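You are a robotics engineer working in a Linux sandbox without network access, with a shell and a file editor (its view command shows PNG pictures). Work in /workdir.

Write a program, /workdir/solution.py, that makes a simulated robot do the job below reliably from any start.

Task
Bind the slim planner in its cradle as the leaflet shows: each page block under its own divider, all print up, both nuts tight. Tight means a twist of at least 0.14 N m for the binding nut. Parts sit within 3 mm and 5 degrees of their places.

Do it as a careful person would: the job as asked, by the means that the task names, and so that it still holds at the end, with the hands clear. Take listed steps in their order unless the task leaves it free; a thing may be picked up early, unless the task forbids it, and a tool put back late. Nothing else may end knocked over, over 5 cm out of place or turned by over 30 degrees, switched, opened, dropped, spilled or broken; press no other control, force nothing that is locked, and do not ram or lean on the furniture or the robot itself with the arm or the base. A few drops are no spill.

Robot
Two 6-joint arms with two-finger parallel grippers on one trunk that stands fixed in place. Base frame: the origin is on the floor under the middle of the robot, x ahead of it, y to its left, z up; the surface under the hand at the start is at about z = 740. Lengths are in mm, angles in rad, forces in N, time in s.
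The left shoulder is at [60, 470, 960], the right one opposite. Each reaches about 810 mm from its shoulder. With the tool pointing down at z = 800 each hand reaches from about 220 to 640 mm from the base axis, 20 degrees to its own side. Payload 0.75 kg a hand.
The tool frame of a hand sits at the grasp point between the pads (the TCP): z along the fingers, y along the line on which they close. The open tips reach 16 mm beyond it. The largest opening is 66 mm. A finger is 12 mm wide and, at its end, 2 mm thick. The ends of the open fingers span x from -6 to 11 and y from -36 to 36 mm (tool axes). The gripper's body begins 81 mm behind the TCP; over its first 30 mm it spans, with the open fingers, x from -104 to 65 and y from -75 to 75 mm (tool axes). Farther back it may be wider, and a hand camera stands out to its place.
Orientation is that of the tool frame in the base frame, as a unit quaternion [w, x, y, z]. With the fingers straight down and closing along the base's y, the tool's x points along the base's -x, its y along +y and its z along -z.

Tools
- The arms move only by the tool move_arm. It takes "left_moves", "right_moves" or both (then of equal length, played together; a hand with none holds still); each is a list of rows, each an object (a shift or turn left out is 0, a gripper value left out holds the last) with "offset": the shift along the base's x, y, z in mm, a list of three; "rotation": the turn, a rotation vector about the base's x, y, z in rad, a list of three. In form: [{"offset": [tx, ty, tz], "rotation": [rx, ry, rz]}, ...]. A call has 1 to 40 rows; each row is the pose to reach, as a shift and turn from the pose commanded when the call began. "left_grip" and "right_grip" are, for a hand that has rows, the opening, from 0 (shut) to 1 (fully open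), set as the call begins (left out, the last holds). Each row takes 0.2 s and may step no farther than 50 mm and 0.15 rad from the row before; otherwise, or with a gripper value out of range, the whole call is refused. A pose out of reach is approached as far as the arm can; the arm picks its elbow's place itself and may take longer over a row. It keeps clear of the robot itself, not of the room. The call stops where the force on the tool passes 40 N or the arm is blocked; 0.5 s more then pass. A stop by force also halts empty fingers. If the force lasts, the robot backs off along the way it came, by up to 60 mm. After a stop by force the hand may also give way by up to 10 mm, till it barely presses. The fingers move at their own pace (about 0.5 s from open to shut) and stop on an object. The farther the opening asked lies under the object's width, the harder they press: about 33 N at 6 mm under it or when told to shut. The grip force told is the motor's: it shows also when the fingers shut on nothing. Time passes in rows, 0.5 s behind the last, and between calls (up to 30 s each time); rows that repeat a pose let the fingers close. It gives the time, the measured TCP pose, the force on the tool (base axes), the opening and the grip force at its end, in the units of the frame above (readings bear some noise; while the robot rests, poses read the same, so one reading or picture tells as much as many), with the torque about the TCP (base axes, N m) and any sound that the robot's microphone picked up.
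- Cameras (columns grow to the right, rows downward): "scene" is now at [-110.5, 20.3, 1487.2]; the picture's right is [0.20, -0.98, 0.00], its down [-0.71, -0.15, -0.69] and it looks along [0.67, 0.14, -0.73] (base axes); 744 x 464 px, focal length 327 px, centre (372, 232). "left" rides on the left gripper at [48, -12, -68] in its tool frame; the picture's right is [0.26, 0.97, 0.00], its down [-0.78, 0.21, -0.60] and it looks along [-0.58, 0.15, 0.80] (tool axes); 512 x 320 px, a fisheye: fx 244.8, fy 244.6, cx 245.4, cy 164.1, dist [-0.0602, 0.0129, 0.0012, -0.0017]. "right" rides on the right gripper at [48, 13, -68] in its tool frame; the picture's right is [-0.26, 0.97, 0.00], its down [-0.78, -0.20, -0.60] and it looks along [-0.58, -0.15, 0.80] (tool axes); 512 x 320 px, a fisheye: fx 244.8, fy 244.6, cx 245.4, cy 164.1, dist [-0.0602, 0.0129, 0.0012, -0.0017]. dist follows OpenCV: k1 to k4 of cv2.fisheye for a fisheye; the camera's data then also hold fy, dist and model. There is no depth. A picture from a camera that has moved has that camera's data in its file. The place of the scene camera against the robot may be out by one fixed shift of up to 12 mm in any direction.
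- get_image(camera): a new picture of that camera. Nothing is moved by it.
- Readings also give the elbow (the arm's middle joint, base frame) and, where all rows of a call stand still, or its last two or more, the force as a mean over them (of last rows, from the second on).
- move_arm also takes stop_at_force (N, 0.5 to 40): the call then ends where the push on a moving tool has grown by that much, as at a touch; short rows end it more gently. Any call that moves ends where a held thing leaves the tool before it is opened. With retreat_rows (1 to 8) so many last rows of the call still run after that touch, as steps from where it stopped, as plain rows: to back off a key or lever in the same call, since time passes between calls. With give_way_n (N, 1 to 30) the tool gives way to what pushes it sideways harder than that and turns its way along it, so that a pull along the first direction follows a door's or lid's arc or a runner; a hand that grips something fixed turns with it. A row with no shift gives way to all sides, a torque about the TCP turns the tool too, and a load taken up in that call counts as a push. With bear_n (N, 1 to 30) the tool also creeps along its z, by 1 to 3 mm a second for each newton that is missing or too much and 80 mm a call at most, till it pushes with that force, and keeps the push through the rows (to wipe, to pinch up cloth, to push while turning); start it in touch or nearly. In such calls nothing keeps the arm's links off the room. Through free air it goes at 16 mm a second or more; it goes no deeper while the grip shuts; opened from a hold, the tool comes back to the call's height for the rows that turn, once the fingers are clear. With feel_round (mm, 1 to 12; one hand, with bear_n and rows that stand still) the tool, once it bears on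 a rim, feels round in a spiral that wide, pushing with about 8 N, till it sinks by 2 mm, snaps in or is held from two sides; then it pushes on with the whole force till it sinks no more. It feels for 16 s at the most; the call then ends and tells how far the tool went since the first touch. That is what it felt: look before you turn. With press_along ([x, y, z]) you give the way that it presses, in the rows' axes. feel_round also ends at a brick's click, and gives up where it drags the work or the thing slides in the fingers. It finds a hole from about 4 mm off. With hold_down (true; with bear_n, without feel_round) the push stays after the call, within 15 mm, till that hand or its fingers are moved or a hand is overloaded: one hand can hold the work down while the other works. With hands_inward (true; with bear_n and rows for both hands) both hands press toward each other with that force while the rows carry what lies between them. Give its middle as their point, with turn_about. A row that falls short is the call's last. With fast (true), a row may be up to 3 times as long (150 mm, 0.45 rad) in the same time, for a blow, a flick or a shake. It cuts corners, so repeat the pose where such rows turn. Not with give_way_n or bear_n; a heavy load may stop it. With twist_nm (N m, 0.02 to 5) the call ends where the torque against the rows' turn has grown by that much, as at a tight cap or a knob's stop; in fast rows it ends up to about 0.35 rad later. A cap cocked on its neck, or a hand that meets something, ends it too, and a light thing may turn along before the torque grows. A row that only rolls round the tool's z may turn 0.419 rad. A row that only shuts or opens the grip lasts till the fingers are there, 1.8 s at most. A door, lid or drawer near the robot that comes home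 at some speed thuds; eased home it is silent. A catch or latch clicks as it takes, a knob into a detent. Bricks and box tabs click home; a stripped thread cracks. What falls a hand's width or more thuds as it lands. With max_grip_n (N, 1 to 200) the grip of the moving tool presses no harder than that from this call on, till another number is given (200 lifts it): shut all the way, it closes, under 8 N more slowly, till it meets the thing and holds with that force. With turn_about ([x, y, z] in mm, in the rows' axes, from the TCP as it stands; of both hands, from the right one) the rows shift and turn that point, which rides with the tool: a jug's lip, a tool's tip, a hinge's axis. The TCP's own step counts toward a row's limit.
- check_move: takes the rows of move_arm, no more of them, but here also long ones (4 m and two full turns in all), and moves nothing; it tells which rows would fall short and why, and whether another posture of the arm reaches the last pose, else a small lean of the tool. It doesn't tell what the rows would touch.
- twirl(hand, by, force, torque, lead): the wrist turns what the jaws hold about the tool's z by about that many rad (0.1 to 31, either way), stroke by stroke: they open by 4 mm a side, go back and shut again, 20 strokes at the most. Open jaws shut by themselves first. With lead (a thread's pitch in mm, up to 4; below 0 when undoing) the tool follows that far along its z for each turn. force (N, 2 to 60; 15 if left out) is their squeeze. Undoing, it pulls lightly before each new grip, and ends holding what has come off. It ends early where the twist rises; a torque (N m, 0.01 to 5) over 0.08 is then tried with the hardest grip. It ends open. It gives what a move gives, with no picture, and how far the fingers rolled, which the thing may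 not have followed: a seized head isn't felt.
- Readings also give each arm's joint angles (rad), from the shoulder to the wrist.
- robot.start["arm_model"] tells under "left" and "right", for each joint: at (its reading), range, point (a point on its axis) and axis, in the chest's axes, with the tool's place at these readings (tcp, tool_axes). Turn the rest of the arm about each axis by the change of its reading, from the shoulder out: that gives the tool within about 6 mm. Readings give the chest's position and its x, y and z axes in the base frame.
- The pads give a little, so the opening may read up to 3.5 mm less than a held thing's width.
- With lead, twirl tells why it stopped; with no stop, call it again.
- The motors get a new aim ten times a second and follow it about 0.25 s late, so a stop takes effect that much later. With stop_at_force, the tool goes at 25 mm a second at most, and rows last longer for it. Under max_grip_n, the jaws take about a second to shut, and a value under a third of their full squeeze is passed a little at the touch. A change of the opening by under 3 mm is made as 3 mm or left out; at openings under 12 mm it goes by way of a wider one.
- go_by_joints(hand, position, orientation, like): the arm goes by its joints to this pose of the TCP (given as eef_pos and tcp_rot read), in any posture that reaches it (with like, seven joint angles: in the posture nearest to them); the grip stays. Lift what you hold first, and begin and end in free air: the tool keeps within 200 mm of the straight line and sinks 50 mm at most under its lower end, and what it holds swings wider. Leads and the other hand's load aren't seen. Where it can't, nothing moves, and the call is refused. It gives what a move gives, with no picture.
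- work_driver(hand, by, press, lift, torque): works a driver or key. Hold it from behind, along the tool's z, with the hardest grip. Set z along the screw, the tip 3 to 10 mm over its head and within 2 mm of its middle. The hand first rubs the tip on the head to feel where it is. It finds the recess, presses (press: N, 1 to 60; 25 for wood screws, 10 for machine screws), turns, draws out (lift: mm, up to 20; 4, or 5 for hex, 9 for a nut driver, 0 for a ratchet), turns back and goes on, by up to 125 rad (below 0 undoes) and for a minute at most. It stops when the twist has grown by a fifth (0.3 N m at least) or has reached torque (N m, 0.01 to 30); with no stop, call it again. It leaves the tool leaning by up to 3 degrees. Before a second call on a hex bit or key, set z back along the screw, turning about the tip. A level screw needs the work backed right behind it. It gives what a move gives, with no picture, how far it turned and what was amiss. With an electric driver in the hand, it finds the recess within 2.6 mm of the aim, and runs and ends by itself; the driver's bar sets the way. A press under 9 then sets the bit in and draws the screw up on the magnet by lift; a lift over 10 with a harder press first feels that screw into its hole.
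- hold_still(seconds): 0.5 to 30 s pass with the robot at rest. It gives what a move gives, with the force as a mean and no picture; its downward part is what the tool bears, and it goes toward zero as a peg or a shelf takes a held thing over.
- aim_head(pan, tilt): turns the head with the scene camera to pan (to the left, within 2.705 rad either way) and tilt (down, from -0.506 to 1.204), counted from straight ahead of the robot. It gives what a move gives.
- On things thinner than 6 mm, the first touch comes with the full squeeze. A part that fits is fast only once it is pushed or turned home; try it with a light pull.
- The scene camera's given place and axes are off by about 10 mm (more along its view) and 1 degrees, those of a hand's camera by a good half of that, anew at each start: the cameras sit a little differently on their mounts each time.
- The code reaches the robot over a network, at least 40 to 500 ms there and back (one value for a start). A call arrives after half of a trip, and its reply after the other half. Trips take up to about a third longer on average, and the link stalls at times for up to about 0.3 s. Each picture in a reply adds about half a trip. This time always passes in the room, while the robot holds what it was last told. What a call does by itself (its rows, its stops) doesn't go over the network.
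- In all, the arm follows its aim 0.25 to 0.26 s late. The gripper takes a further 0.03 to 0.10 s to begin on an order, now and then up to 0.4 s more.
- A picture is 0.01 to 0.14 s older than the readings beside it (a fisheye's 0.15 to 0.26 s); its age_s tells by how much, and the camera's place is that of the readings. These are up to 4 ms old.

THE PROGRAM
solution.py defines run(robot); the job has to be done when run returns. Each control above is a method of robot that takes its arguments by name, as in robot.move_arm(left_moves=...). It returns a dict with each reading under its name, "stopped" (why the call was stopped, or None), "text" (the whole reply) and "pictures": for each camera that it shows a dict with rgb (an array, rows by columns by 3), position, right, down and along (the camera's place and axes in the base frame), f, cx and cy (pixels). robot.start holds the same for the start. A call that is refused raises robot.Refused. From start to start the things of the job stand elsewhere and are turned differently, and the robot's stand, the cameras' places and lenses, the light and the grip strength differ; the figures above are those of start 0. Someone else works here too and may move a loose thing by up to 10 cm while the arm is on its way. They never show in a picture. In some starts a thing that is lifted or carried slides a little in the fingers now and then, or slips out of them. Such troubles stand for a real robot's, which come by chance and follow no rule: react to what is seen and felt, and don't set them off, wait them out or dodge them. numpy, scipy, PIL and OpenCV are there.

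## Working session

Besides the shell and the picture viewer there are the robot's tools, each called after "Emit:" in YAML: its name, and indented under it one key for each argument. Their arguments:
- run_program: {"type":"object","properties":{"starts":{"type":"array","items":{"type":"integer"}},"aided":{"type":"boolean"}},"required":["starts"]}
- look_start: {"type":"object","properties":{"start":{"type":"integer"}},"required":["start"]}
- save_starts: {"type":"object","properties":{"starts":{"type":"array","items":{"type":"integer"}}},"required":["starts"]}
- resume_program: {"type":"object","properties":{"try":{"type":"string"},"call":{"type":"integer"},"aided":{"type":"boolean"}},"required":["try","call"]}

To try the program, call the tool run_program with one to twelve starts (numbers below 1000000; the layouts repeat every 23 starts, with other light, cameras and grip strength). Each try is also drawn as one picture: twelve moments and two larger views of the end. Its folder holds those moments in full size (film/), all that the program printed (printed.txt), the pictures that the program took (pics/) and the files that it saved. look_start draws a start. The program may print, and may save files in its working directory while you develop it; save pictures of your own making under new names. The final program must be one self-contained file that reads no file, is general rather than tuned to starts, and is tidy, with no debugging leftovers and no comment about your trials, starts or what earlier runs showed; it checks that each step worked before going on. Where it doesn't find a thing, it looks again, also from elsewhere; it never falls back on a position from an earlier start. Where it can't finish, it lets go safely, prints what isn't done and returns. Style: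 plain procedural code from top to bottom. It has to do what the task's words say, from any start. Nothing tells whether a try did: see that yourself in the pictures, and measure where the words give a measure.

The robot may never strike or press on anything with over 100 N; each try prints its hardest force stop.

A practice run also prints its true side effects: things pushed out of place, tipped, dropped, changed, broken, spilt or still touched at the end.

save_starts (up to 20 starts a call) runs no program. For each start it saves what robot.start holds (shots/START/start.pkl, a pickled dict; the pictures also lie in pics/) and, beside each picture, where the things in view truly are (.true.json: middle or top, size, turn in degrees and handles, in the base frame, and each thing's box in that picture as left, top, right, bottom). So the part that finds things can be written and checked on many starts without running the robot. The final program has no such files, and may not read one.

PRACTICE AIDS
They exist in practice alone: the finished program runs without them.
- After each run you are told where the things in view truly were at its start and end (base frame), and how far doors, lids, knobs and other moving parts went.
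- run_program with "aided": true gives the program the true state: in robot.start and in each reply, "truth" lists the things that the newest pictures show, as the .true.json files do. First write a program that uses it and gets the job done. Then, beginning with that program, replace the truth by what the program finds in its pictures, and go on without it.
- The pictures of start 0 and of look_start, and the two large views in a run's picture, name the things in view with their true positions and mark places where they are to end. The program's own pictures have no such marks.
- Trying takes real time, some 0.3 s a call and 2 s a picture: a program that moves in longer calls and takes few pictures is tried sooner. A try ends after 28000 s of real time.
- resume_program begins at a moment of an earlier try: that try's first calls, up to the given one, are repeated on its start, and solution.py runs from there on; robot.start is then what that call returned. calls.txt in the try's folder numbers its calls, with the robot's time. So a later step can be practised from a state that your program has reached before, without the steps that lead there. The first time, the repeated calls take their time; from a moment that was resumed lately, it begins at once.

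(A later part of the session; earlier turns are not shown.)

```bash
cd /workdir; grep -E "^cmd|right_eef|right_tcp|time_s|left_eef|stopp|short|force:|^pic" runs/003_start0/printed.txt | grep -v "^\[" | grep -v left_wrist; cat runs/003_start0/calls.txt | cut -c1-300; ls runs/003_start0 runs/003_start0/pics
```

```text
cmd left [ 350.  330. 1000.] real 1.1579115390777588
time_s: 2.1
left_eef_pos: [350.2, 327.1, 998.0]
left_grasp_force: 0.0
right_eef_pos: [276.1, -89.1, 1075.4]
right_tcp_rot: [-0.003, 0.0, 1.0, -0.006]
right_wrist_force: [2.2, 3.9, 3.4]
right_grasp_force: 0.0
cmd right [560.   0. 930.] real 1.6606080532073975
time_s: 5.3
left_eef_pos: [350.0, 329.0, 997.5]
left_grasp_force: 0.0
right_eef_pos: [547.5, -3.9, 929.9]
right_tcp_rot: [0.325, -0.003, 0.946, -0.002]
right_wrist_force: [-3.6, -4.3, -0.2]
right_grasp_force: 0.0
right hand out of reach, approached as far as the arm can: row 12 (row 12: the arm is stretched; short by 10.0 mm and 0.017 rad)
pic 1.7923505306243896 dict_keys(['stopped', 'text', 'taken', 'truth', 'pictures'])
cmd right [640.   0. 900.] real 0.7384524345397949
time_s: 6.7
left_eef_pos: [349.9, 329.0, 997.6]
left_grasp_force: 0.1
right_eef_pos: [548.9, -4.7, 930.3]
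right_tcp_rot: [0.327, -0.004, 0.945, -0.002]
right_wrist_force: [-2.0, -1.8, 1.6]
right_grasp_force: 0.2
right hand out of reach, approached as far as the arm can: row 1 (row 1: the arm is stretched; short by 27.0 mm and 0.0 rad)
pic 0.9401125907897949 dict_keys(['stopped', 'text', 'taken', 'truth', 'pictures'])
cmd right [640.  80. 900.] real 0.6150586605072021
time_s: 8.2
left_eef_pos: [349.8, 329.1, 997.6]
left_grasp_force: 0.1
right_eef_pos: [549.1, -4.8, 930.3]
right_tcp_rot: [0.327, -0.004, 0.945, -0.002]
right_wrist_force: [-1.9, -1.4, 1.3]
right_grasp_force: 0.1
right hand out of reach, approached as far as the arm can: row 1 (row 1: the arm is stretched; short by 26.0 mm and 0.0 rad)
pic 0.858140230178833 dict_keys(['stopped', 'text', 'taken', 'truth', 'pictures'])
cmd right [640.  80. 830.] real 0.8661661148071289
time_s: 9.9
left_eef_pos: [349.7, 329.2, 997.7]
left_grasp_force: 0.1
right_eef_pos: [546.9, -9.0, 835.3]
right_tcp_rot: [0.315, -0.008, 0.949, -0.017]
right_wrist_force: [9.5, 12.0, -1.8]
right_grasp_force: 0.1
pic 0.9463768005371094 dict_keys(['stopped', 'text', 'taken', 'truth', 'pictures'])
cmd right [640.   0. 830.] real 0.8086833953857422
time_s: 11.8
left_eef_pos: [349.6, 329.2, 997.8]
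left_grasp_force: 0.0
right_eef_pos: [546.9, -86.6, 840.1]
right_tcp_rot: [0.316, -0.007, 0.949, -0.015]
right_wrist_force: [7.0, 7.5, -2.4]
right_grasp_force: 0.1
pic 1.4649386405944824 dict_keys(['stopped', 'text', 'taken', 'truth', 'pictures'])
cmd right [480.   0. 880.] real 1.1421825885772705
time_s: 14.4
left_eef_pos: [349.6, 329.3, 998.0]
left_grasp_force: 0.1
right_eef_pos: [391.7, -89.7, 892.6]
right_tcp_rot: [-0.023, 0.002, 1.0, -0.019]
right_wrist_force: [0.0, -0.6, -3.5]
right_grasp_force: 0.0
pic 0.9765403270721436 dict_keys(['stopped', 'text', 'taken', 'truth', 'pictures'])
cmd right [420.   0. 850.] real 0.8244612216949463
time_s: 16.3
left_eef_pos: [349.7, 329.2, 998.0]
left_grasp_force: 0.1
right_eef_pos: [332.3, -87.7, 870.8]
right_tcp_rot: [-0.02, 0.0, 1.0, -0.016]
right_wrist_force: [5.8, 6.6, -1.5]
right_grasp_force: 0.1
pic 0.8156328201293945 dict_keys(['stopped', 'text', 'taken', 'truth', 'pictures'])
cmd right [ 450. -120.  820.] real 1.0436358451843262
time_s: 18.6
left_eef_pos: [349.7, 329.2, 998.2]
left_grasp_force: 0.1
right_eef_pos: [358.6, -205.8, 846.8]
right_tcp_rot: [-0.022, -0.001, 1.0, -0.011]
right_wrist_force: [5.8, 5.6, -1.7]
right_grasp_force: 0.0
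pic 0.9601559638977051 dict_keys(['stopped', 'text', 'taken', 'truth', 'pictures'])
cmd right [ 450. -207.  820.] real 0.8447401523590088
time_s: 20.4
left_eef_pos: [349.7, 329.2, 998.3]
left_grasp_force: 0.0
right_eef_pos: [358.6, -291.0, 850.4]
right_tcp_rot: [-0.023, -0.002, 1.0, -0.003]
right_wrist_force: [6.1, 2.8, -1.6]
right_grasp_force: 0.0
pic 0.8417062759399414 dict_keys(['stopped', 'text', 'taken', 'truth', 'pictures'])
cmd right [ 560. -237.  800.] real 0.9195563793182373
time_s: 22.5
left_eef_pos: [349.6, 329.2, 998.5]
left_grasp_force: 0.0
right_eef_pos: [465.3, -321.5, 837.1]
right_tcp_rot: [-0.013, -0.001, 1.0, 0.003]
right_wrist_force: [-6.3, -2.9, 0.5]
right_grasp_force: 0.0
pic 0.9310312271118164 dict_keys(['stopped', 'text', 'taken', 'truth', 'pictures'])
cmd right [ 580. -110.  820.] real 0.9491078853607178
time_s: 24.7
left_eef_pos: [349.5, 329.4, 998.5]
left_grasp_force: 0.0
right_eef_pos: [488.2, -199.3, 854.0]
right_tcp_rot: [-0.014, -0.002, 1.0, 0.002]
right_wrist_force: [-7.6, -4.6, -0.9]
right_grasp_force: 0.0
pic 0.9874167442321777 dict_keys(['stopped', 'text', 'taken', 'truth', 'pictures'])
cmd right [ 400. -330. 1000.] real 1.6205377578735352
time_s: 28.4
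left_eef_pos: [349.5, 329.4, 998.8]
left_grasp_force: 0.0
right_eef_pos: [315.9, -411.7, 1034.4]
right_tcp_rot: [-0.016, -0.002, 1.0, 0.004]
right_wrist_force: [5.9, 1.8, 1.4]
right_grasp_force: 0.1
pic 0.8761920928955078 dict_keys(['stopped', 'text', 'taken', 'truth', 'pictures'])
1 2.1 s move_arm
2 5.3 s move_arm
3 5.6 s get_image
4 6.7 s move_arm
5 7.0 s get_image
6 8.2 s move_arm
7 8.4 s get_image
8 9.9 s move_arm
9 10.2 s get_image
10 11.8 s move_arm
11 12.2 s get_image
12 14.4 s move_arm
13 14.7 s get_image
14 16.3 s move_arm
15 16.5 s get_image
16 18.6 s move_arm
17 18.9 s get_image
18 20.4 s move_arm
19 20.7 s get_image
20 22.5 s move_arm
21 22.8 s get_image
22 24.7 s move_arm
23 25.0 s get_image
24 28.4 s move_arm
25 28.6 s get_image
runs/003_start0:
calls.txt
film
film.png
pics
printed.txt
solution.py

runs/003_start0/pics:
000_left.json
000_left.png
000_right.json
000_right.png
000_scene.json
000_scene.png
004_right.json
004_right.png
006_right.json
006_right.png
008_right.json
008_right.png
010_right.json
010_right.png
013_right.json
013_right.png
015_right.json
015_right.png
017_right.json
017_right.png
020_right.json
020_right.png
022_right.json
022_right.png
024_right.json
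024_right.png
027_right.json
027_right.png
029_scene.json
029_scene.png
```

```bash
cd /workdir; cat > dev/mont.py <<'EOF'
import sys
from PIL import Image, ImageDraw
def mont(files,out,cols=3,scale=1.0,rot=True):
    ims=[]
    for f in files:
        im=Image.open(f).convert('RGB')
        if rot and 'scene' not in f and ('left' in f or 'right' in f): im=im.rotate(180)
        if scale!=1: im=im.resize((int(im.width*scale),int(im.height*scale)),Image.LANCZOS)
        ImageDraw.Draw(im).text((2,2),f.split('/')[-1],fill=(255,255,0))
        ims.append(im)
    w=max(i.width for i in ims);h=max(i.height for i in ims)
    rows=(len(ims)+cols-1)//cols
    W=Image.new('RGB',(w*min(cols,len(ims)),h*rows))
    for k,i in enumerate(ims): W.paste(i,((k%cols)*w,(k//cols)*h))
    W.save(out)
if __name__=='__main__':
    mont(sys.argv[3:],'/workdir/m.png',int(sys.argv[1]),float(sys.argv[2]))
EOF
python3 dev/mont.py 3 1 runs/003_start0/pics/0{04,10,13,15,17,20,22,24,27}_right.png
```

```text
(no output)
```

View /workdir/m.png

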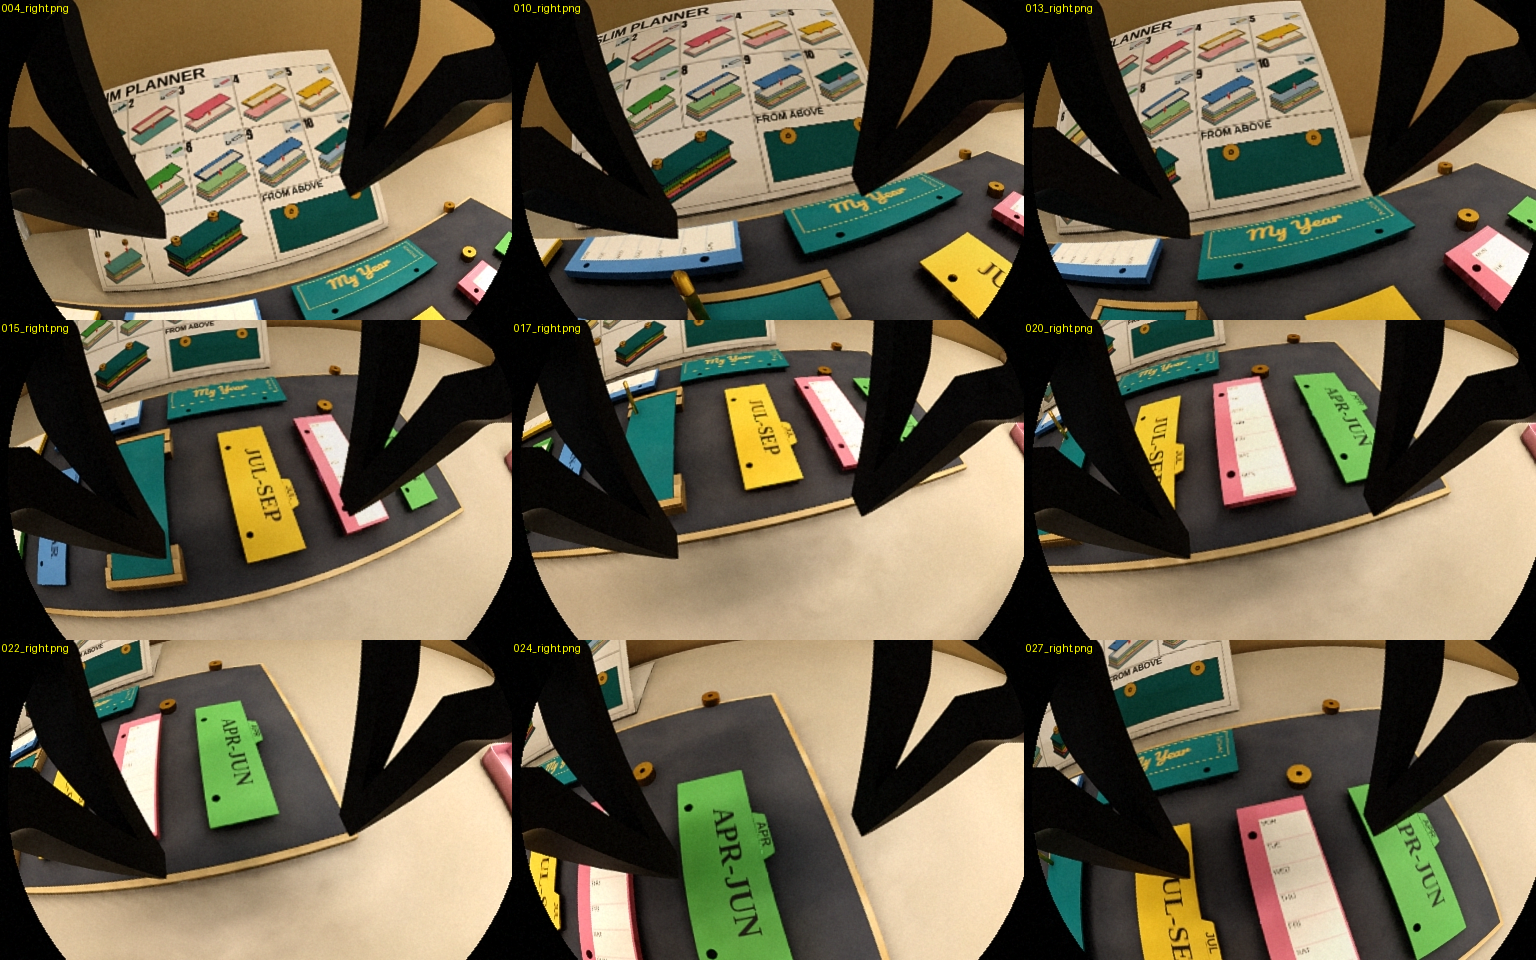

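View /workdir/runs/003_start0/film.png

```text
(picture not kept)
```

```bash
cd /workdir; grep -E "right_joint|right_elbow" runs/003_start0/printed.txt | grep -v "^\[" | head -12; cat > dev/kin.py <<'EOF'
import numpy as np
from scipy.spatial.transform import Rotation as Rot
def rot(ax,a): return Rot.from_rotvec(np.array(ax,float)*a).as_matrix()
def poe(m,q,chest=np.array([0,0,960.])):
    R=np.eye(3);t=np.zeros(3)
    for j in range(7):
        ax=np.array(m['axis'][j]);
        if not ax.any(): continue
        Rj=rot(ax/np.linalg.norm(ax),q[j]-m['at'][j]);p=np.array(m['point'][j])
        t=t+R@(p-Rj@p);R=R@Rj
    return R@np.array(m['tcp'])+t+chest, R@np.array(m['tool_axes']).T
EOF
python3 - <<'EOF'
import pickle,sys,numpy as np
sys.path.insert(0,'/workdir/dev')
from kin import *
np.set_printoptions(precision=3,suppress=True)
for s in [0,1,5,8]:
    d=pickle.load(open(f'/workdir/shots/{s}/start.pkl','rb'))
    for h in ['left','right']:
        m=d['arm_model'][h]
        print(s,h,*poe(m,[0,0,0,np.pi/2,0,0,0])[0:1],poe(m,[0,0,0,np.pi/2,0,0,0])[1].round(3).tolist(), m['point'][1], d['chest position'])
        p=d['pictures'][h]
        R=Rot.from_quat(np.roll(d[h+'_tcp_rot'],-1)).as_matrix()
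        print('   cam',R.T@(p['position']-d[h+'_eef_pos']),R.T@p['right'],R.T@p['down'],R.T@p['along'],p['f'],p['fy'],p['cx'],p['cy'],p['dist'])
    p=d['pictures']['scene']; print('   scene',p['f'],p['position'])
EOF
```

```text
right_joint angles: [1.054, 0.295, 0.0, 1.124, 0.0, 1.737, 1.054]
right_elbow: [131.0, -344.9, 1230.1]
right_joint angles: [0.906, 1.131, 0.0, 0.26, -0.52, 1.339, 0.913]
right_elbow: [243.1, -236.0, 1034.0]
right_joint angles: [0.904, 1.145, 0.0, 0.232, -0.52, 1.347, 0.902]
right_elbow: [244.1, -235.9, 1030.0]
right_joint angles: [0.904, 1.145, 0.0, 0.23, -0.52, 1.347, 0.902]
right_elbow: [244.1, -235.9, 1030.0]
right_joint angles: [0.904, 1.127, 0.0, 0.578, -0.578, 1.101, 1.065]
right_elbow: [243.0, -236.9, 1035.0]
right_joint angles: [0.813, 0.82, 0.0, 1.166, -0.667, 0.817, 1.18]
right_elbow: [239.1, -280.9, 1121.1]
0 left [ 619.259  469.946 1260.002] [[0.001, 0.0, 1.0], [-0.001, 1.0, -0.0], [-1.0, -0.001, 0.001]] [60.0, 470.0, 0.0] [-0.1, -0.0, 960.0]
   cam [ 46.879 -12.853 -67.424] [0.257 0.966 0.001] [-0.776  0.207 -0.596] [-0.576  0.153  0.803] 244.8 244.6 245.4 164.1 [-0.06   0.013  0.001 -0.002]
0 right [ 619.241 -469.928 1260.041] [[0.001, -0.0, 1.0], [0.001, 1.0, 0.0], [-1.0, 0.001, 0.001]] [60.0, -470.0, 0.0] [-0.1, -0.0, 960.0]
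   cam [ 47.609  13.619 -68.055] [-0.255  0.967  0.002] [-0.776 -0.203 -0.597] [-0.577 -0.154  0.802] 244.8 244.6 245.4 164.1 [-0.06   0.013  0.001 -0.002]
   scene 327.1 [-110.5   20.3 1487.2]
1 left [ 619.297  470.    1260.057] [[0.001, -0.0, 1.0], [-0.001, 1.0, 0.0], [-1.0, -0.001, 0.001]] [60.0, 470.0, 0.0] [-0.1, 0.0, 960.2]
   cam [ 47.205 -13.525 -67.457] [0.256 0.967 0.   ] [-0.775  0.205 -0.598] [-0.579  0.153  0.801] 244.8 244.6 245.4 164.1 [-0.06   0.013  0.001 -0.002]
1 right [ 619.27  -469.971 1260.094] [[0.001, -0.0, 1.0], [0.001, 1.0, 0.0], [-1.0, 0.001, 0.001]] [60.0, -470.0, 0.0] [-0.1, 0.0, 960.2]
   cam [ 46.683  13.309 -68.357] [-0.256  0.966  0.   ] [-0.775 -0.205 -0.598] [-0.578 -0.154  0.801] 244.8 244.6 245.4 164.1 [-0.06   0.013  0.001 -0.002]
   scene 317.1 [-122.2   -5.2 1470.6]
5 left [ 619.259  470.052 1260.041] [[0.001, 0.0, 1.0], [-0.001, 1.0, -0.0], [-1.0, -0.001, 0.001]] [60.0, 470.0, 0.0] [0.2, -0.1, 960.2]
   cam [ 48.179 -13.155 -67.519] [ 0.256  0.967 -0.002] [-0.775  0.204 -0.598] [-0.577  0.154  0.802] 244.8 244.6 245.4 164.1 [-0.06   0.013  0.001 -0.002]
5 right [ 619.304 -470.047 1260.003] [[0.001, 0.0, 1.0], [0.001, 1.0, -0.0], [-1.0, 0.001, 0.001]] [60.0, -470.0, 0.0] [0.2, -0.1, 960.2]
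   cam [ 47.221  11.749 -68.02 ] [-0.257  0.966  0.001] [-0.775 -0.206 -0.597] [-0.577 -0.154  0.802] 244.8 244.6 245.4 164.1 [-0.06   0.013  0.001 -0.002]
   scene 347.7 [-106.9    4.8 1489.4]
8 left [ 619.269  469.968 1260.125] [[0.001, 0.0, 1.0], [-0.001, 1.0, -0.0], [-1.0, -0.001, 0.001]] [60.0, 470.0, 0.0] [0.1, 0.1, 960.0]
   cam [ 48.106 -12.259 -67.513] [ 0.256  0.967 -0.001] [-0.777  0.204 -0.596] [-0.576  0.153  0.803] 244.8 244.6 245.4 164.1 [-0.06   0.013  0.001 -0.002]
8 right [ 619.353 -469.987 1260.116] [[0.001, -0.0, 1.0], [0.001, 1.0, 0.0], [-1.0, 0.001, 0.001]] [60.0, -470.0, 0.0] [0.1, 0.1, 960.0]
   cam [ 47.772  11.742 -67.815] [-0.257  0.966 -0.001] [-0.775 -0.207 -0.597] [-0.577 -0.153  0.802] 244.8 244.6 245.4 164.1 [-0.06   0.013  0.001 -0.002]
   scene 287.2 [-103.    15.3 1497.7]
```

```bash
cd /workdir; cat > dev/base.py <<'EOF'
import numpy as np, time, pickle
from scipy.spatial.transform import Rotation as Rot
DOWN=np.array([[-1,0,0],[0,1,0],[0,0,-1.]])
def rx(a): return Rot.from_euler('x',a,degrees=True).as_matrix()
def ry(a): return Rot.from_euler('y',a,degrees=True).as_matrix()
def rz(a): return Rot.from_euler('z',a,degrees=True).as_matrix()
def quatR(q): return Rot.from_quat(np.roll(q,-1)).as_matrix()
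SIDE={'left':1,'right':-1}
L1=np.hypot(300,59.5); A1=np.arctan2(59.5,300); L2=300.0; L3=199.8
def Rz(a): c,s=np.cos(a),np.sin(a); return np.array([[c,-s,0],[s,c,0],[0,0,1.]])
def Ry(a): c,s=np.cos(a),np.sin(a); return np.array([[c,0,s],[0,1,0],[-s,0,c]])
def Rx(a): c,s=np.cos(a),np.sin(a); return np.array([[1,0,0],[0,c,-s],[0,s,c]])
T0=np.array([[0,0,1],[0,1,0],[-1,0,0.]])
def fk(h,q,jac=False):
    s=SIDE[h]; sh=np.array([60,470.*s,960])
    R0=Rz(-s*q[0]); R1=R0@Ry(q[1]); el=sh+R1@np.array([59.5,0,300])
    R2=R1@Ry(q[2]-np.pi/2); wr=el+R2@np.array([L2,0,0])
    R3=R2@Rx(-s*q[3]); R4=R3@Ry(q[4]); R5=R4@Rx(-s*q[5])
    p=wr+R5[:,0]*L3
    if not jac: return p,R5@T0
    ax=[np.array([0,0,-s]),R0[:,1],R0[:,1],-s*R2[:,0],R3[:,1],-s*R4[:,0]]
    pt=[sh,sh,el,wr,wr,wr]
    return p,R5@T0,np.array([np.r_[np.cross(a,p-o),a] for a,o in zip(ax,pt)]).T
def ik(h,p,R):
    s=SIDE[h]; d=np.array(p)-R[:,2]*L3-np.array([60,470.*s,960])
    D=np.linalg.norm(d)
    if D>L1+L2: return None
    yaw=np.arctan2(d[1],d[0]); el=np.arctan2(np.hypot(d[0],d[1]),d[2])
    a=np.arccos((L1**2+D*D-L2**2)/(2*L1*D)); b=np.arccos((L2**2+D*D-L1**2)/(2*L2*D))
    q1=el-a-A1; q2=el+b-q1
    M=(Rz(yaw)@Ry(q1+q2-np.pi/2)).T@R@T0.T
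    e=Rot.from_matrix(M).as_euler('XYX')
    return np.array([-s*yaw,q1,q2,-s*e[0],e[1],-s*e[2]])
def qread(r,h): return np.delete(np.array(r[h+'_joint angles']),2)
class Arms:
    def __init__(s,robot):
        s.robot=robot; s.log=[]; s.last=robot.start
        s.cmd={h:(np.array(robot.start[h+'_eef_pos'],float),quatR(robot.start[h+'_tcp_rot'])) for h in SIDE}
    def rec(s,kind,r,**k):
        s.log.append(dict(kind=kind,cmd=dict(s.cmd),r={a:b for a,b in r.items() if a not in('pictures','arm_model')},**k))
    def go(s,h,p,R,step=30,hold=0,**k):
        p0,R0=s.cmd[h]; p=np.array(p,float)
        q=ik(h,p,R)
        if q is None or q[2]<0.3: print('unreachable',h,p); return s.last
        rv=Rot.from_matrix(R@R0.T).as_rotvec()
        n=int(max(1,np.ceil(np.linalg.norm(p-p0)/step),np.ceil(np.linalg.norm(rv)/0.12)))
        rows=[{'offset':list((p-p0)*(i+1)/n),'rotation':list(rv*(i+1)/n)} for i in range(n)]
        rows+=[rows[-1]]*hold
        r=s.robot.move_arm(**{h+'_moves':rows},**k)
        s.cmd[h]=(p,R); s.last=r; s.rec('move',r,h=h)
        extra=[l for l in r['text'].split('\n') if l.split(':')[0] not in r]
        if r['stopped'] or extra: print(h,p,r['stopped'],extra)
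        return r
    def wait(s,t):
        r=s.robot.hold_still(seconds=t); s.last=r; s.rec('wait',r); return r
    def pic(s,c):
        r=s.robot.get_image(camera=c); s.rec('pic',r,cam=c,pic=r['pictures'][c],prev={a:b for a,b in s.last.items() if a not in('pictures','arm_model')}); return r['pictures'][c]
    def save(s): pickle.dump(s.log,open('log.pkl','wb'))
EOF
python3 - <<'EOF'
import sys,pickle; sys.path.insert(0,'/workdir/dev')
from base import *; from kin import poe
np.set_printoptions(precision=3,suppress=True)
d=pickle.load(open('/workdir/shots/0/start.pkl','rb'))
for h in SIDE:
    for q in [[0.9,1.1,0.6,-0.5,1.1,1.0],[0.3,.5,1.2,0.5,.7,-2]]:
        p,R=fk(h,q); p2,R2=poe(d['arm_model'][h],np.insert(q,2,0))
        print(p,p2,np.abs(R-R2).max(), ik(h,p,R))
print(fk('right',[0.904, 1.127, 0.578, -0.578, 1.101, 1.065])[0],'[546.9, -9.0, 835.3]')
print(fk('right',[0.213, -0.295, 1.967, 0.016, 1.499, 0.206])[0],'[315.9, -411.7, 1034.4]')
EOF
cat > dev/exp.py <<'EOF'
def run(robot):
    A=Arms(robot); rng=np.random.default_rng(0)
    A.go('left',[350,330,1000],DOWN)
    h='right'
    A.go(h,[400,-150,950],rz(90)@DOWN)
    for name,p,R in [('a',[485,0,880],ry(-30)@rz(179)@DOWN),('b',[480,-207,850],ry(-20)@rz(179)@DOWN)]:
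        A.go(h,p,R)
        for t in [0.5,0.5,1,2,4,8]: A.wait(t)
        q0=ik(h,p,R)
        for j in range(6):
            for d in [0.005,0.01,0.015,0.02,0.03,0.04,0.05,0.04,0.03,0.02,0.01,0,-0.01,-0.02,-0.03,-0.04,-0.05,-0.03,-0.01,0]:
                q=q0.copy(); q[j]+=d*(2 if j>2 else 1)
                A.go(h,*fk(h,q))
    A.save()
EOF
cat dev/base.py dev/exp.py > solution.py
```

```text
[538.122   4.825 837.759] [538.169   4.787 837.765] 0.0008043687858547352 [ 0.9  1.1  0.6 -0.5  1.1  1. ]
[ 644.133  224.712 1024.39 ] [ 644.05   224.704 1024.368] 0.0010809686500228843 [ 0.3  0.5  1.2  0.5  0.7 -2. ]
[538.122  -4.825 837.759] [538.173  -4.768 837.788] 0.000679433525866302 [ 0.9  1.1  0.6 -0.5  1.1  1. ]
[ 644.133 -224.712 1024.39 ] [ 643.983 -224.661 1024.33 ] 0.0010418991632168695 [ 0.3  0.5  1.2  0.5  0.7 -2. ]
[546.818  -8.847 834.96 ] [546.9, -9.0, 835.3]
[ 315.699 -411.435 1034.342] [315.9, -411.7, 1034.4]
```

Emit:
run_program:
  starts: [0]

```text
start 0: the program ran to its end; ended at 298 s after 256 calls; force stops 0; side effects: none; picture: runs/004_start0/film.png
truly, at the start (base frame, mm): page block middle [480.0, -207.0, 760.0], turned -90.0 degrees; tab divider middle [480.0, 299.0, 758.0], turned -90.0 degrees; page block middle [622.0, 270.0, 760.0], turned 0.0 degrees; tab divider middle [480.0, -121.0, 758.0], turned -90.0 degrees; page block middle [480.0, 213.0, 760.0], turned -90.0 degrees; tab divider middle [480.0, -301.0, 758.0], turned -90.0 degrees; page block middle [622.0, 80.0, 760.0], turned 0.0 degrees; tab divider middle [480.0, 119.0, 758.0], turned -90.0 degrees; planner front cover middle [625.0, -110.0, 758.0], turned 0.0 degrees; binding nut middle [674.0, -305.0, 754.0], turned 144.0 degrees; binding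 nut middle [579.0, -237.0, 754.0], turned -172.0 degrees; planner back cover middle [485.0, 0.0, 788.0], turned -90.0 degrees; binding board middle [525.0, 0.0, 753.0], turned -90.0 degrees
truly, at the end (base frame, mm): page block middle [480.0, -207.0, 760.0], turned -90.0 degrees; tab divider middle [480.0, 299.0, 758.0], turned -90.0 degrees; page block middle [622.0, 270.0, 760.0], turned 0.0 degrees; tab divider middle [480.0, -121.0, 758.0], turned -90.0 degrees; page block middle [480.0, 213.0, 760.0], turned -90.0 degrees; tab divider middle [480.0, -301.0, 758.0], turned -90.0 degrees; page block middle [622.0, 80.0, 760.0], turned 0.0 degrees; tab divider middle [480.0, 119.0, 758.0], turned -90.0 degrees; planner front cover middle [625.0, -110.0, 758.0], turned 0.0 degrees; binding nut middle [579.0, -237.0, 754.0], turned -172.0 degrees; planner back cover middle [485.0, 0.0, 788.0], turned -90.0 degrees; binding board middle [525.0, 0.0, 753.0], turned -90.0 degrees; planner leaflet middle [803.0, 11.0, 873.0], turned -89.0 degrees
```

```bash
cd /workdir; ls runs/004_start0; python3 - <<'EOF'
import sys,pickle; sys.path.insert(0,'/workdir/dev')
from base import *
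np.set_printoptions(precision=1,suppress=True,linewidth=200)
L=pickle.load(open('/workdir/runs/004_start0/log.pkl','rb'))
h='right'
q0=ik(h,*L[2]['cmd'][h]); print(q0*1000)
for i,e in enumerate(L[2:2+7+60]):
    r=e['r']; qc=ik(h,*e['cmd'][h]); q=qread(r,h)
    p,R,J=fk(h,q,True)
    tau=J[:3].T@np.array(r[h+'_wrist_force'])/1000+J[3:].T@np.array(r[h+'_wrist_torque'])
    print(e['kind'],r['time_s'],((qc-q0)*1000).round().astype(int),((q-q0)*1000).round().astype(int),np.array2string(tau,precision=2),np.array(r[h+'_eef_pos']))
EOF
```

```text
calls.txt
film
film.png
log.pkl
pics
printed.txt
solution.py
[  965.7   917.8   793.4  -466.   1156.2 -2027.4]
move 9.4 [0 0 0 0 0 0] [ -4  19 -44  17  73 -20] [-0.95  0.97  2.85  0.17  2.79  0.  ] [482.9  -6.7 878.5]
wait 10.7 [0 0 0 0 0 0] [ -4  21 -48  17  73 -22] [-0.93  0.87  2.55  0.16  2.49  0.02] [483.1  -6.  879. ]
wait 11.9 [0 0 0 0 0 0] [ -4  23 -49  17  73 -22] [-1.33  1.    2.53  0.03  2.4   0.01] [483.2  -5.7 879.1]
wait 13.8 [0 0 0 0 0 0] [ -4  23 -51  16  73 -22] [-1.19  0.63  1.9  -0.01  1.89  0.04] [483.3  -5.2 879.3]
wait 16.5 [0 0 0 0 0 0] [ -3  24 -53  16  73 -22] [-0.82  0.49  1.57  0.07  1.57  0.05] [483.3  -4.7 879.3]
wait 21.3 [0 0 0 0 0 0] [ -3  24 -55  16  71 -22] [-0.33 -0.14  0.76  0.04  0.99 -0.  ] [483.2  -4.2 878.6]
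wait 30.1 [0 0 0 0 0 0] [ -3  28 -55  16  71 -22] [-0.35 -0.3   0.41 -0.05  0.67 -0.  ] [483.1  -4.1 877.9]
move 31.2 [5 0 0 0 0 0] [  4  28 -51   7  64 -17] [ 0.34 -1.95 -2.24 -0.33 -1.35 -0.  ] [481.3  -1.5 877. ]
move 32.2 [10  0  0  0  0  0] [  8  28 -48  10  60 -17] [-0.69  0.59  1.52  0.11  1.32  0.04] [479.    0.4 875.6]
move 33.2 [15  0  0  0  0  0] [ 11  28 -48  12  62 -17] [ 0.5  -0.63 -1.09 -0.08 -0.81 -0.01] [477.2   1.8 875.7]
move 34.2 [20  0  0  0  0  0] [ 18  28 -48  12  60 -24] [-0.73  0.18  0.14 -0.16  0.09  0.03] [474.    4.5 875.2]
move 35.2 [30  0  0  0  0  0] [ 27  28 -48  12  62 -24] [-0.79  0.69  1.56 -0.04  1.31 -0.06] [469.5   8.  875.3]
move 36.1 [40  0  0  0  0  0] [ 36  30 -49  14  64 -24] [-1.21  1.    2.11  0.01  1.79  0.02] [465.   11.7 875.2]
move 37.1 [50  0  0  0  0  0] [ 48  30 -44  12  57 -22] [ 0.21 -1.15 -1.88 -0.26 -1.37  0.02] [459.7  16.6 873.2]
move 38.2 [40  0  0  0  0  0] [ 46  30 -43  10  59 -22] [-0.12  0.97  1.37  0.24  0.96 -0.02] [460.4  14.8 872.8]
move 39.2 [30  0  0  0  0  0] [ 32  30 -43  14  60 -26] [-0.43  1.54  2.45  0.27  1.82 -0.01] [466.2   9.8 872.8]
move 40.2 [20  0  0  0  0  0] [ 24  30 -43  12  60 -24] [-0.2   0.25  0.87  0.13  0.88  0.02] [470.7   5.9 873.2]
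move 41.2 [10  0  0  0  0  0] [ 15  30 -43   9  59 -24] [ 0.33 -0.58 -0.83 -0.   -0.53  0.04] [475.7   2.2 873.7]
move 42.2 [0 0 0 0 0 0] [  3  28 -55  12  69 -29] [-0.94  1.54  2.88  0.2   2.33 -0.05] [481.1  -2.2 876.9]
move 43.2 [-10   0   0   0   0   0] [ -8  30 -56  14  69 -29] [-0.03 -0.82 -0.91 -0.24 -0.49 -0.  ] [486.1  -6.2 877.2]
move 44.2 [-20   0   0   0   0   0] [-17  30 -46  12  55 -20] [ 0.78 -1.7  -1.77 -0.06 -0.99  0.03] [490.5  -9.3 874.5]
move 45.2 [-30   0   0   0   0   0] [-27  30 -43  12  57 -24] [ 0.55 -0.6  -0.58  0.1  -0.33  0.01] [494.9 -15.  873.1]
move 46.2 [-40   0   0   0   0   0] [-37  30 -43  16  57 -26] [-0.36  0.53  1.31  0.1   1.14  0.01] [499.3 -19.4 873. ]
move 47.2 [-50   0   0   0   0   0] [-46  30 -43  14  55 -20] [ 0.14 -0.39 -1.08 -0.11 -0.91 -0.01] [503.5 -23.1 872.9]
move 48.3 [-30   0   0   0   0   0] [-32  30 -43   7  55 -19] [ 0.15 -0.64 -1.28 -0.17 -1.06 -0.01] [497.4 -17.1 873.4]
move 49.3 [-10   0   0   0   0   0] [-13  30 -43  14  57 -22] [-1.21  1.54  2.43  0.03  1.83 -0.02] [487.8  -8.8 872.6]
move 50.3 [0 0 0 0 0 0] [ -3  30 -43  12  57 -15] [ 0.59 -1.43 -2.07 -0.18 -1.47 -0.01] [483.   -4.6 872.5]
move 51.3 [0 5 0 0 0 0] [ -3  30 -41  12  59 -20] [-1.    1.57  2.68  0.17  2.06 -0.  ] [482.8  -5.  872.2]
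move 52.3 [ 0 10  0  0  0  0] [ -3  30 -41  12  59 -20] [-0.21 -1.13 -0.44 -0.17  0.25  0.02] [482.8  -4.8 872.3]
move 53.5 [ 0 15  0  0  0  0] [ -3  35 -44  10  59 -19] [-1.45  0.98  2.64  0.02  2.41  0.01] [483.   -4.8 869.9]
move 54.5 [ 0 20  0  0  0  0] [ -1  38 -43   9  57 -17] [-0.33 -1.87 -1.87 -0.4  -0.96  0.03] [482.9  -5.  867.2]
move 55.6 [ 0 30  0  0  0  0] [ -1  45 -39   9  54 -19] [-0.43 -0.19  0.76 -0.02  0.97  0.01] [482.5  -5.  862.7]
move 56.6 [ 0 40  0  0  0  0] [ -1  56 -41  10  57 -19] [-0.95  0.41  1.54 -0.04  1.46  0.01] [481.4  -6.5 856.2]
move 57.6 [ 0 50  0  0  0  0] [ -1  63 -41  10  55 -19] [-0.17 -1.54 -0.9  -0.24 -0.06 -0.01] [481.1  -6.8 852.2]
move 58.6 [ 0 40  0  0  0  0] [ -1  63 -43  10  60 -20] [-0.56  0.29  1.21 -0.    1.21  0.01] [480.8  -7.2 852.1]
move 59.6 [ 0 30  0  0  0  0] [ -1  63 -46  10  64 -20] [-0.54  1.02  1.43  0.15  1.02 -0.01] [480.9  -6.9 853.2]
move 60.6 [ 0 20  0  0  0  0] [ -1  63 -44  10  57 -24] [ 1.2  -0.93 -2.25 -0.01 -1.96 -0.01] [481.2  -6.4 852.4]
move 61.6 [ 0 10  0  0  0  0] [ -1  63 -43  14  57 -24] [ 0.6   0.2  -0.96  0.02 -1.24 -0.02] [480.8  -6.2 852.4]
move 62.6 [0 0 0 0 0 0] [ -1  63 -46  14  62 -24] [0.12 1.99 1.58 0.39 0.56 0.02] [480.5  -6.8 853.2]
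move 63.6 [  0 -10   0   0   0   0] [ -1  61 -48  14  66 -24] [-0.12  2.1   1.33  0.33  0.22  0.  ] [480.4  -6.5 855. ]
move 64.6 [  0 -20   0   0   0   0] [ -1  40 -44  10  57 -24] [ 1.54 -0.39 -2.64  0.05 -2.71  0.03] [482.4  -4.1 867.6]
move 65.6 [  0 -30   0   0   0   0] [ -1  35 -44  10  57 -22] [ 0.71  1.09 -0.42  0.25 -1.1  -0.01] [482.6  -3.8 870.3]
move 66.5 [  0 -40   0   0   0   0] [ -1  30 -48  10  62 -22] [-0.01  2.18  1.17  0.3   0.02  0.  ] [482.8  -3.6 874.2]
move 67.7 [  0 -50   0   0   0   0] [ -1  23 -60  16  69 -24] [ 0.72  0.27 -1.41  0.02 -1.71  0.03] [483.1  -1.8 883.1]
move 68.7 [  0 -30   0   0   0   0] [ -1  16 -44  12  54 -20] [ 0.26 -1.07 -2.59 -0.29 -2.22  0.01] [483.5  -1.5 882.5]
move 69.7 [  0 -10   0   0   0   0] [ -1  16 -39  12  55 -19] [-0.8   0.77  1.65  0.08  1.35  0.  ] [482.9  -2.9 880.8]
move 70.7 [0 0 0 0 0 0] [ -1  16 -39   9  54 -15] [ 0.45 -1.49 -1.61 -0.15 -0.9  -0.01] [483.4  -2.8 880.5]
move 71.9 [0 0 5 0 0 0] [ -1  21 -39   9  60 -15] [-1.34  0.73  1.78 -0.04  1.59  0.04] [482.4  -4.5 877.3]
move 72.9 [ 0  0 10  0  0  0] [ -1  21 -39  12  60 -20] [ 0.13 -0.92 -0.56 -0.12 -0.09 -0.  ] [482.   -4.3 876.9]
move 74.0 [ 0  0 15  0  0  0] [ -1  21 -23  12  52 -22] [ 0.51 -1.23 -1.16 -0.06 -0.59 -0.01] [480.7  -5.2 871.6]
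move 75.1 [ 0  0 20  0  0  0] [ -1  21 -15  10  48 -17] [ 0.02 -0.91 -1.04 -0.16 -0.59  0.01] [480.5  -6.5 868.9]
move 76.1 [ 0  0 30  0  0  0] [ -1  23 -15  10  59 -19] [-0.98  0.46  1.91  0.02  1.78 -0.  ] [479.6  -8.3 868.6]
move 77.3 [ 0  0 40  0  0  0] [ -1  23   6  10  52 -19] [-1.38  0.3   1.34 -0.16  1.27  0.03] [477.2 -10.5 861.2]
move 78.3 [ 0  0 50  0  0  0] [ -1  23  10   9  54 -15] [ 0.36 -1.23 -1.75 -0.17 -1.14  0.  ] [476.8 -12.3 859.3]
move 79.3 [ 0  0 40  0  0  0] [ -1  23  -4   9  64 -20] [-1.54  1.27  2.98  0.07  2.52  0.03] [477.8 -11.5 864.4]
move 80.3 [ 0  0 30  0  0  0] [ -1  23  -6   9  57 -20] [-1.21  0.91  2.45  0.08  2.15  0.03] [478.2  -9.6 864.8]
move 81.2 [ 0  0 20  0  0  0] [ -1  23 -11  10  57 -20] [-0.92  1.19  2.51  0.13  2.12  0.  ] [479.   -8.5 866.5]
move 82.2 [ 0  0 10  0  0  0] [ -1  23 -34  12  62 -24] [-1.42  1.46  2.94  0.11  2.46 -0.  ] [481.   -5.4 874. ]
move 83.2 [0 0 0 0 0 0] [  1  23 -43  12  62 -22] [-1.42  1.94  3.09  0.19  2.35  0.03] [482.1  -4.1 876.7]
move 84.3 [  0   0 -10   0   0   0] [  1  23 -53  10  64 -20] [-1.05  1.5   3.05  0.24  2.55  0.02] [483.3  -2.2 880.7]
move 85.3 [  0   0 -20   0   0   0] [  1  23 -58  10  66 -24] [-0.71  1.09  2.46  0.22  2.27  0.03] [483.7  -1.5 882.3]
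move 86.3 [  0   0 -30   0   0   0] [  1  23 -72  10  66 -22] [-0.5   0.85  2.37  0.26  2.31  0.01] [485.4   0.4 886.7]
move 87.4 [  0   0 -40   0   0   0] [  1  23 -90  12  64 -22] [-1.91  1.39  3.   -0.05  2.7   0.01] [486.8   3.5 892.6]
move 88.5 [  0   0 -50   0   0   0] [  1  24 -97  12  66 -22] [-0.93  1.39  2.97  0.23  2.68 -0.02] [487.8   4.5 895.1]
move 89.6 [  0   0 -30   0   0   0] [  1  26 -69  10  50 -22] [ 0.58 -0.46 -0.7   0.09 -0.57  0.02] [486.1   2.2 884.8]
move 90.9 [  0   0 -10   0   0   0] [  1  26 -51   9  55 -22] [-1.43  0.68  2.11 -0.1   1.99  0.  ] [483.8  -1.4 878.9]
move 91.9 [0 0 0 0 0 0] [  1  26 -55  10  60 -22] [ 0.17 -0.87 -0.75 -0.07 -0.32  0.  ] [483.7  -1.7 879. ]
```

```bash
cd /workdir; cat > dev/exp.py <<'EOF'
def run(robot):
    A=Arms(robot)
    A.go('right',[350,-330,1000],DOWN)
    h='left'
    def look(p,R,**k):
        A.go(h,p,R,hold=2,**k); A.pic(h)
    look([420,20,870],ry(-10)@DOWN)
    look([400,20,835],ry(-20)@DOWN)
    look([380,10,800],ry(-35)@DOWN)
    A.go(h,[400,80,860],ry(-20)@DOWN)
    F=rz(-90)@DOWN
    look([485,90,830],rx(-35)@F)
    look([431,60,810],rx(-35)@F)
    look([539,70,810],rx(-40)@F)
    A.go(h,[480,150,880],rx(-20)@F)
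    F=rz(-179)@DOWN
    look([485,0,850],ry(-30)@F)
    look([485,20,880],ry(-30)@F)
    look([480,119,810],ry(-25)@F)
    look([480,213,810],ry(-25)@F)
    look([480,299,810],ry(-25)@F)
    A.go(h,[480,299,880],rz(-90)@DOWN)
    A.go(h,[350,330,900],DOWN)
    look([370,260,785],ry(-45)@DOWN)
    look([370,160,785],ry(-45)@DOWN)
    A.go(h,[350,330,950],DOWN)
    h='right'
    look([560,-260,830],ry(-20)@DOWN)
    look([565,-237,790],ry(-20)@DOWN)
    A.go(h,[500,-260,880],rz(90)@DOWN)
    look([579,-237,790],ry(-25)@rz(179)@DOWN)
    A.save()
EOF
cat dev/base.py dev/exp.py > solution.py
```

```text
(no output)
```

Emit:
run_program:
  starts: [0]
  aided: true

```text
start 0: the program ran to its end; ended at 65 s after 39 calls; force stops 0; side effects: none; picture: runs/005_start0/film.png
truly, at the start (base frame, mm): page block middle [480.0, -207.0, 760.0], turned -90.0 degrees; tab divider middle [480.0, 299.0, 758.0], turned -90.0 degrees; page block middle [622.0, 270.0, 760.0], turned 0.0 degrees; tab divider middle [480.0, -121.0, 758.0], turned -90.0 degrees; page block middle [480.0, 213.0, 760.0], turned -90.0 degrees; tab divider middle [480.0, -301.0, 758.0], turned -90.0 degrees; page block middle [622.0, 80.0, 760.0], turned 0.0 degrees; tab divider middle [480.0, 119.0, 758.0], turned -90.0 degrees; planner front cover middle [625.0, -110.0, 758.0], turned 0.0 degrees; binding nut middle [674.0, -305.0, 754.0], turned 144.0 degrees; binding nut middle [579.0, -237.0, 754.0], turned -172.0 degrees; planner back cover middle [485.0, 0.0, 788.0], turned -90.0 degrees; binding board middle [525.0, 0.0, 753.0], turned -90.0 degrees
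truly, at the end (base frame, mm): page block middle [480.0, -207.0, 760.0], turned -90.0 degrees; tab divider middle [480.0, 299.0, 758.0], turned -90.0 degrees; page block middle [622.0, 270.0, 760.0], turned 0.0 degrees; tab divider middle [480.0, -121.0, 758.0], turned -90.0 degrees; page block middle [480.0, 213.0, 760.0], turned -90.0 degrees; tab divider middle [480.0, -301.0, 758.0], turned -90.0 degrees; page block middle [622.0, 80.0, 760.0], turned 0.0 degrees; tab divider middle [480.0, 119.0, 758.0], turned -90.0 degrees; planner front cover middle [625.0, -110.0, 758.0], turned 0.0 degrees; binding nut middle [674.0, -305.0, 754.0], turned 144.0 degrees; binding nut middle [579.0, -237.0, 754.0], turned -172.0 degrees; binding board middle [525.0, 0.0, 753.0], turned -90.0 degrees; planner back cover middle [485.0, 0.0, 788.0], turned -90.0 degrees; planner leaflet middle [803.0, 11.0, 873.0], turned -89.0 degrees
```

```bash
cd /workdir; cat runs/005_start0/printed.txt; F=($(ls runs/005_start0/pics/*.png | grep -v 000_)); python3 dev/mont.py 3 1.25 ${F[@]:0:9}; cp m.png m1.png;  python3 dev/mont.py 3 1.25 ${F[@]:9:9}
```

```text
(no output)
```

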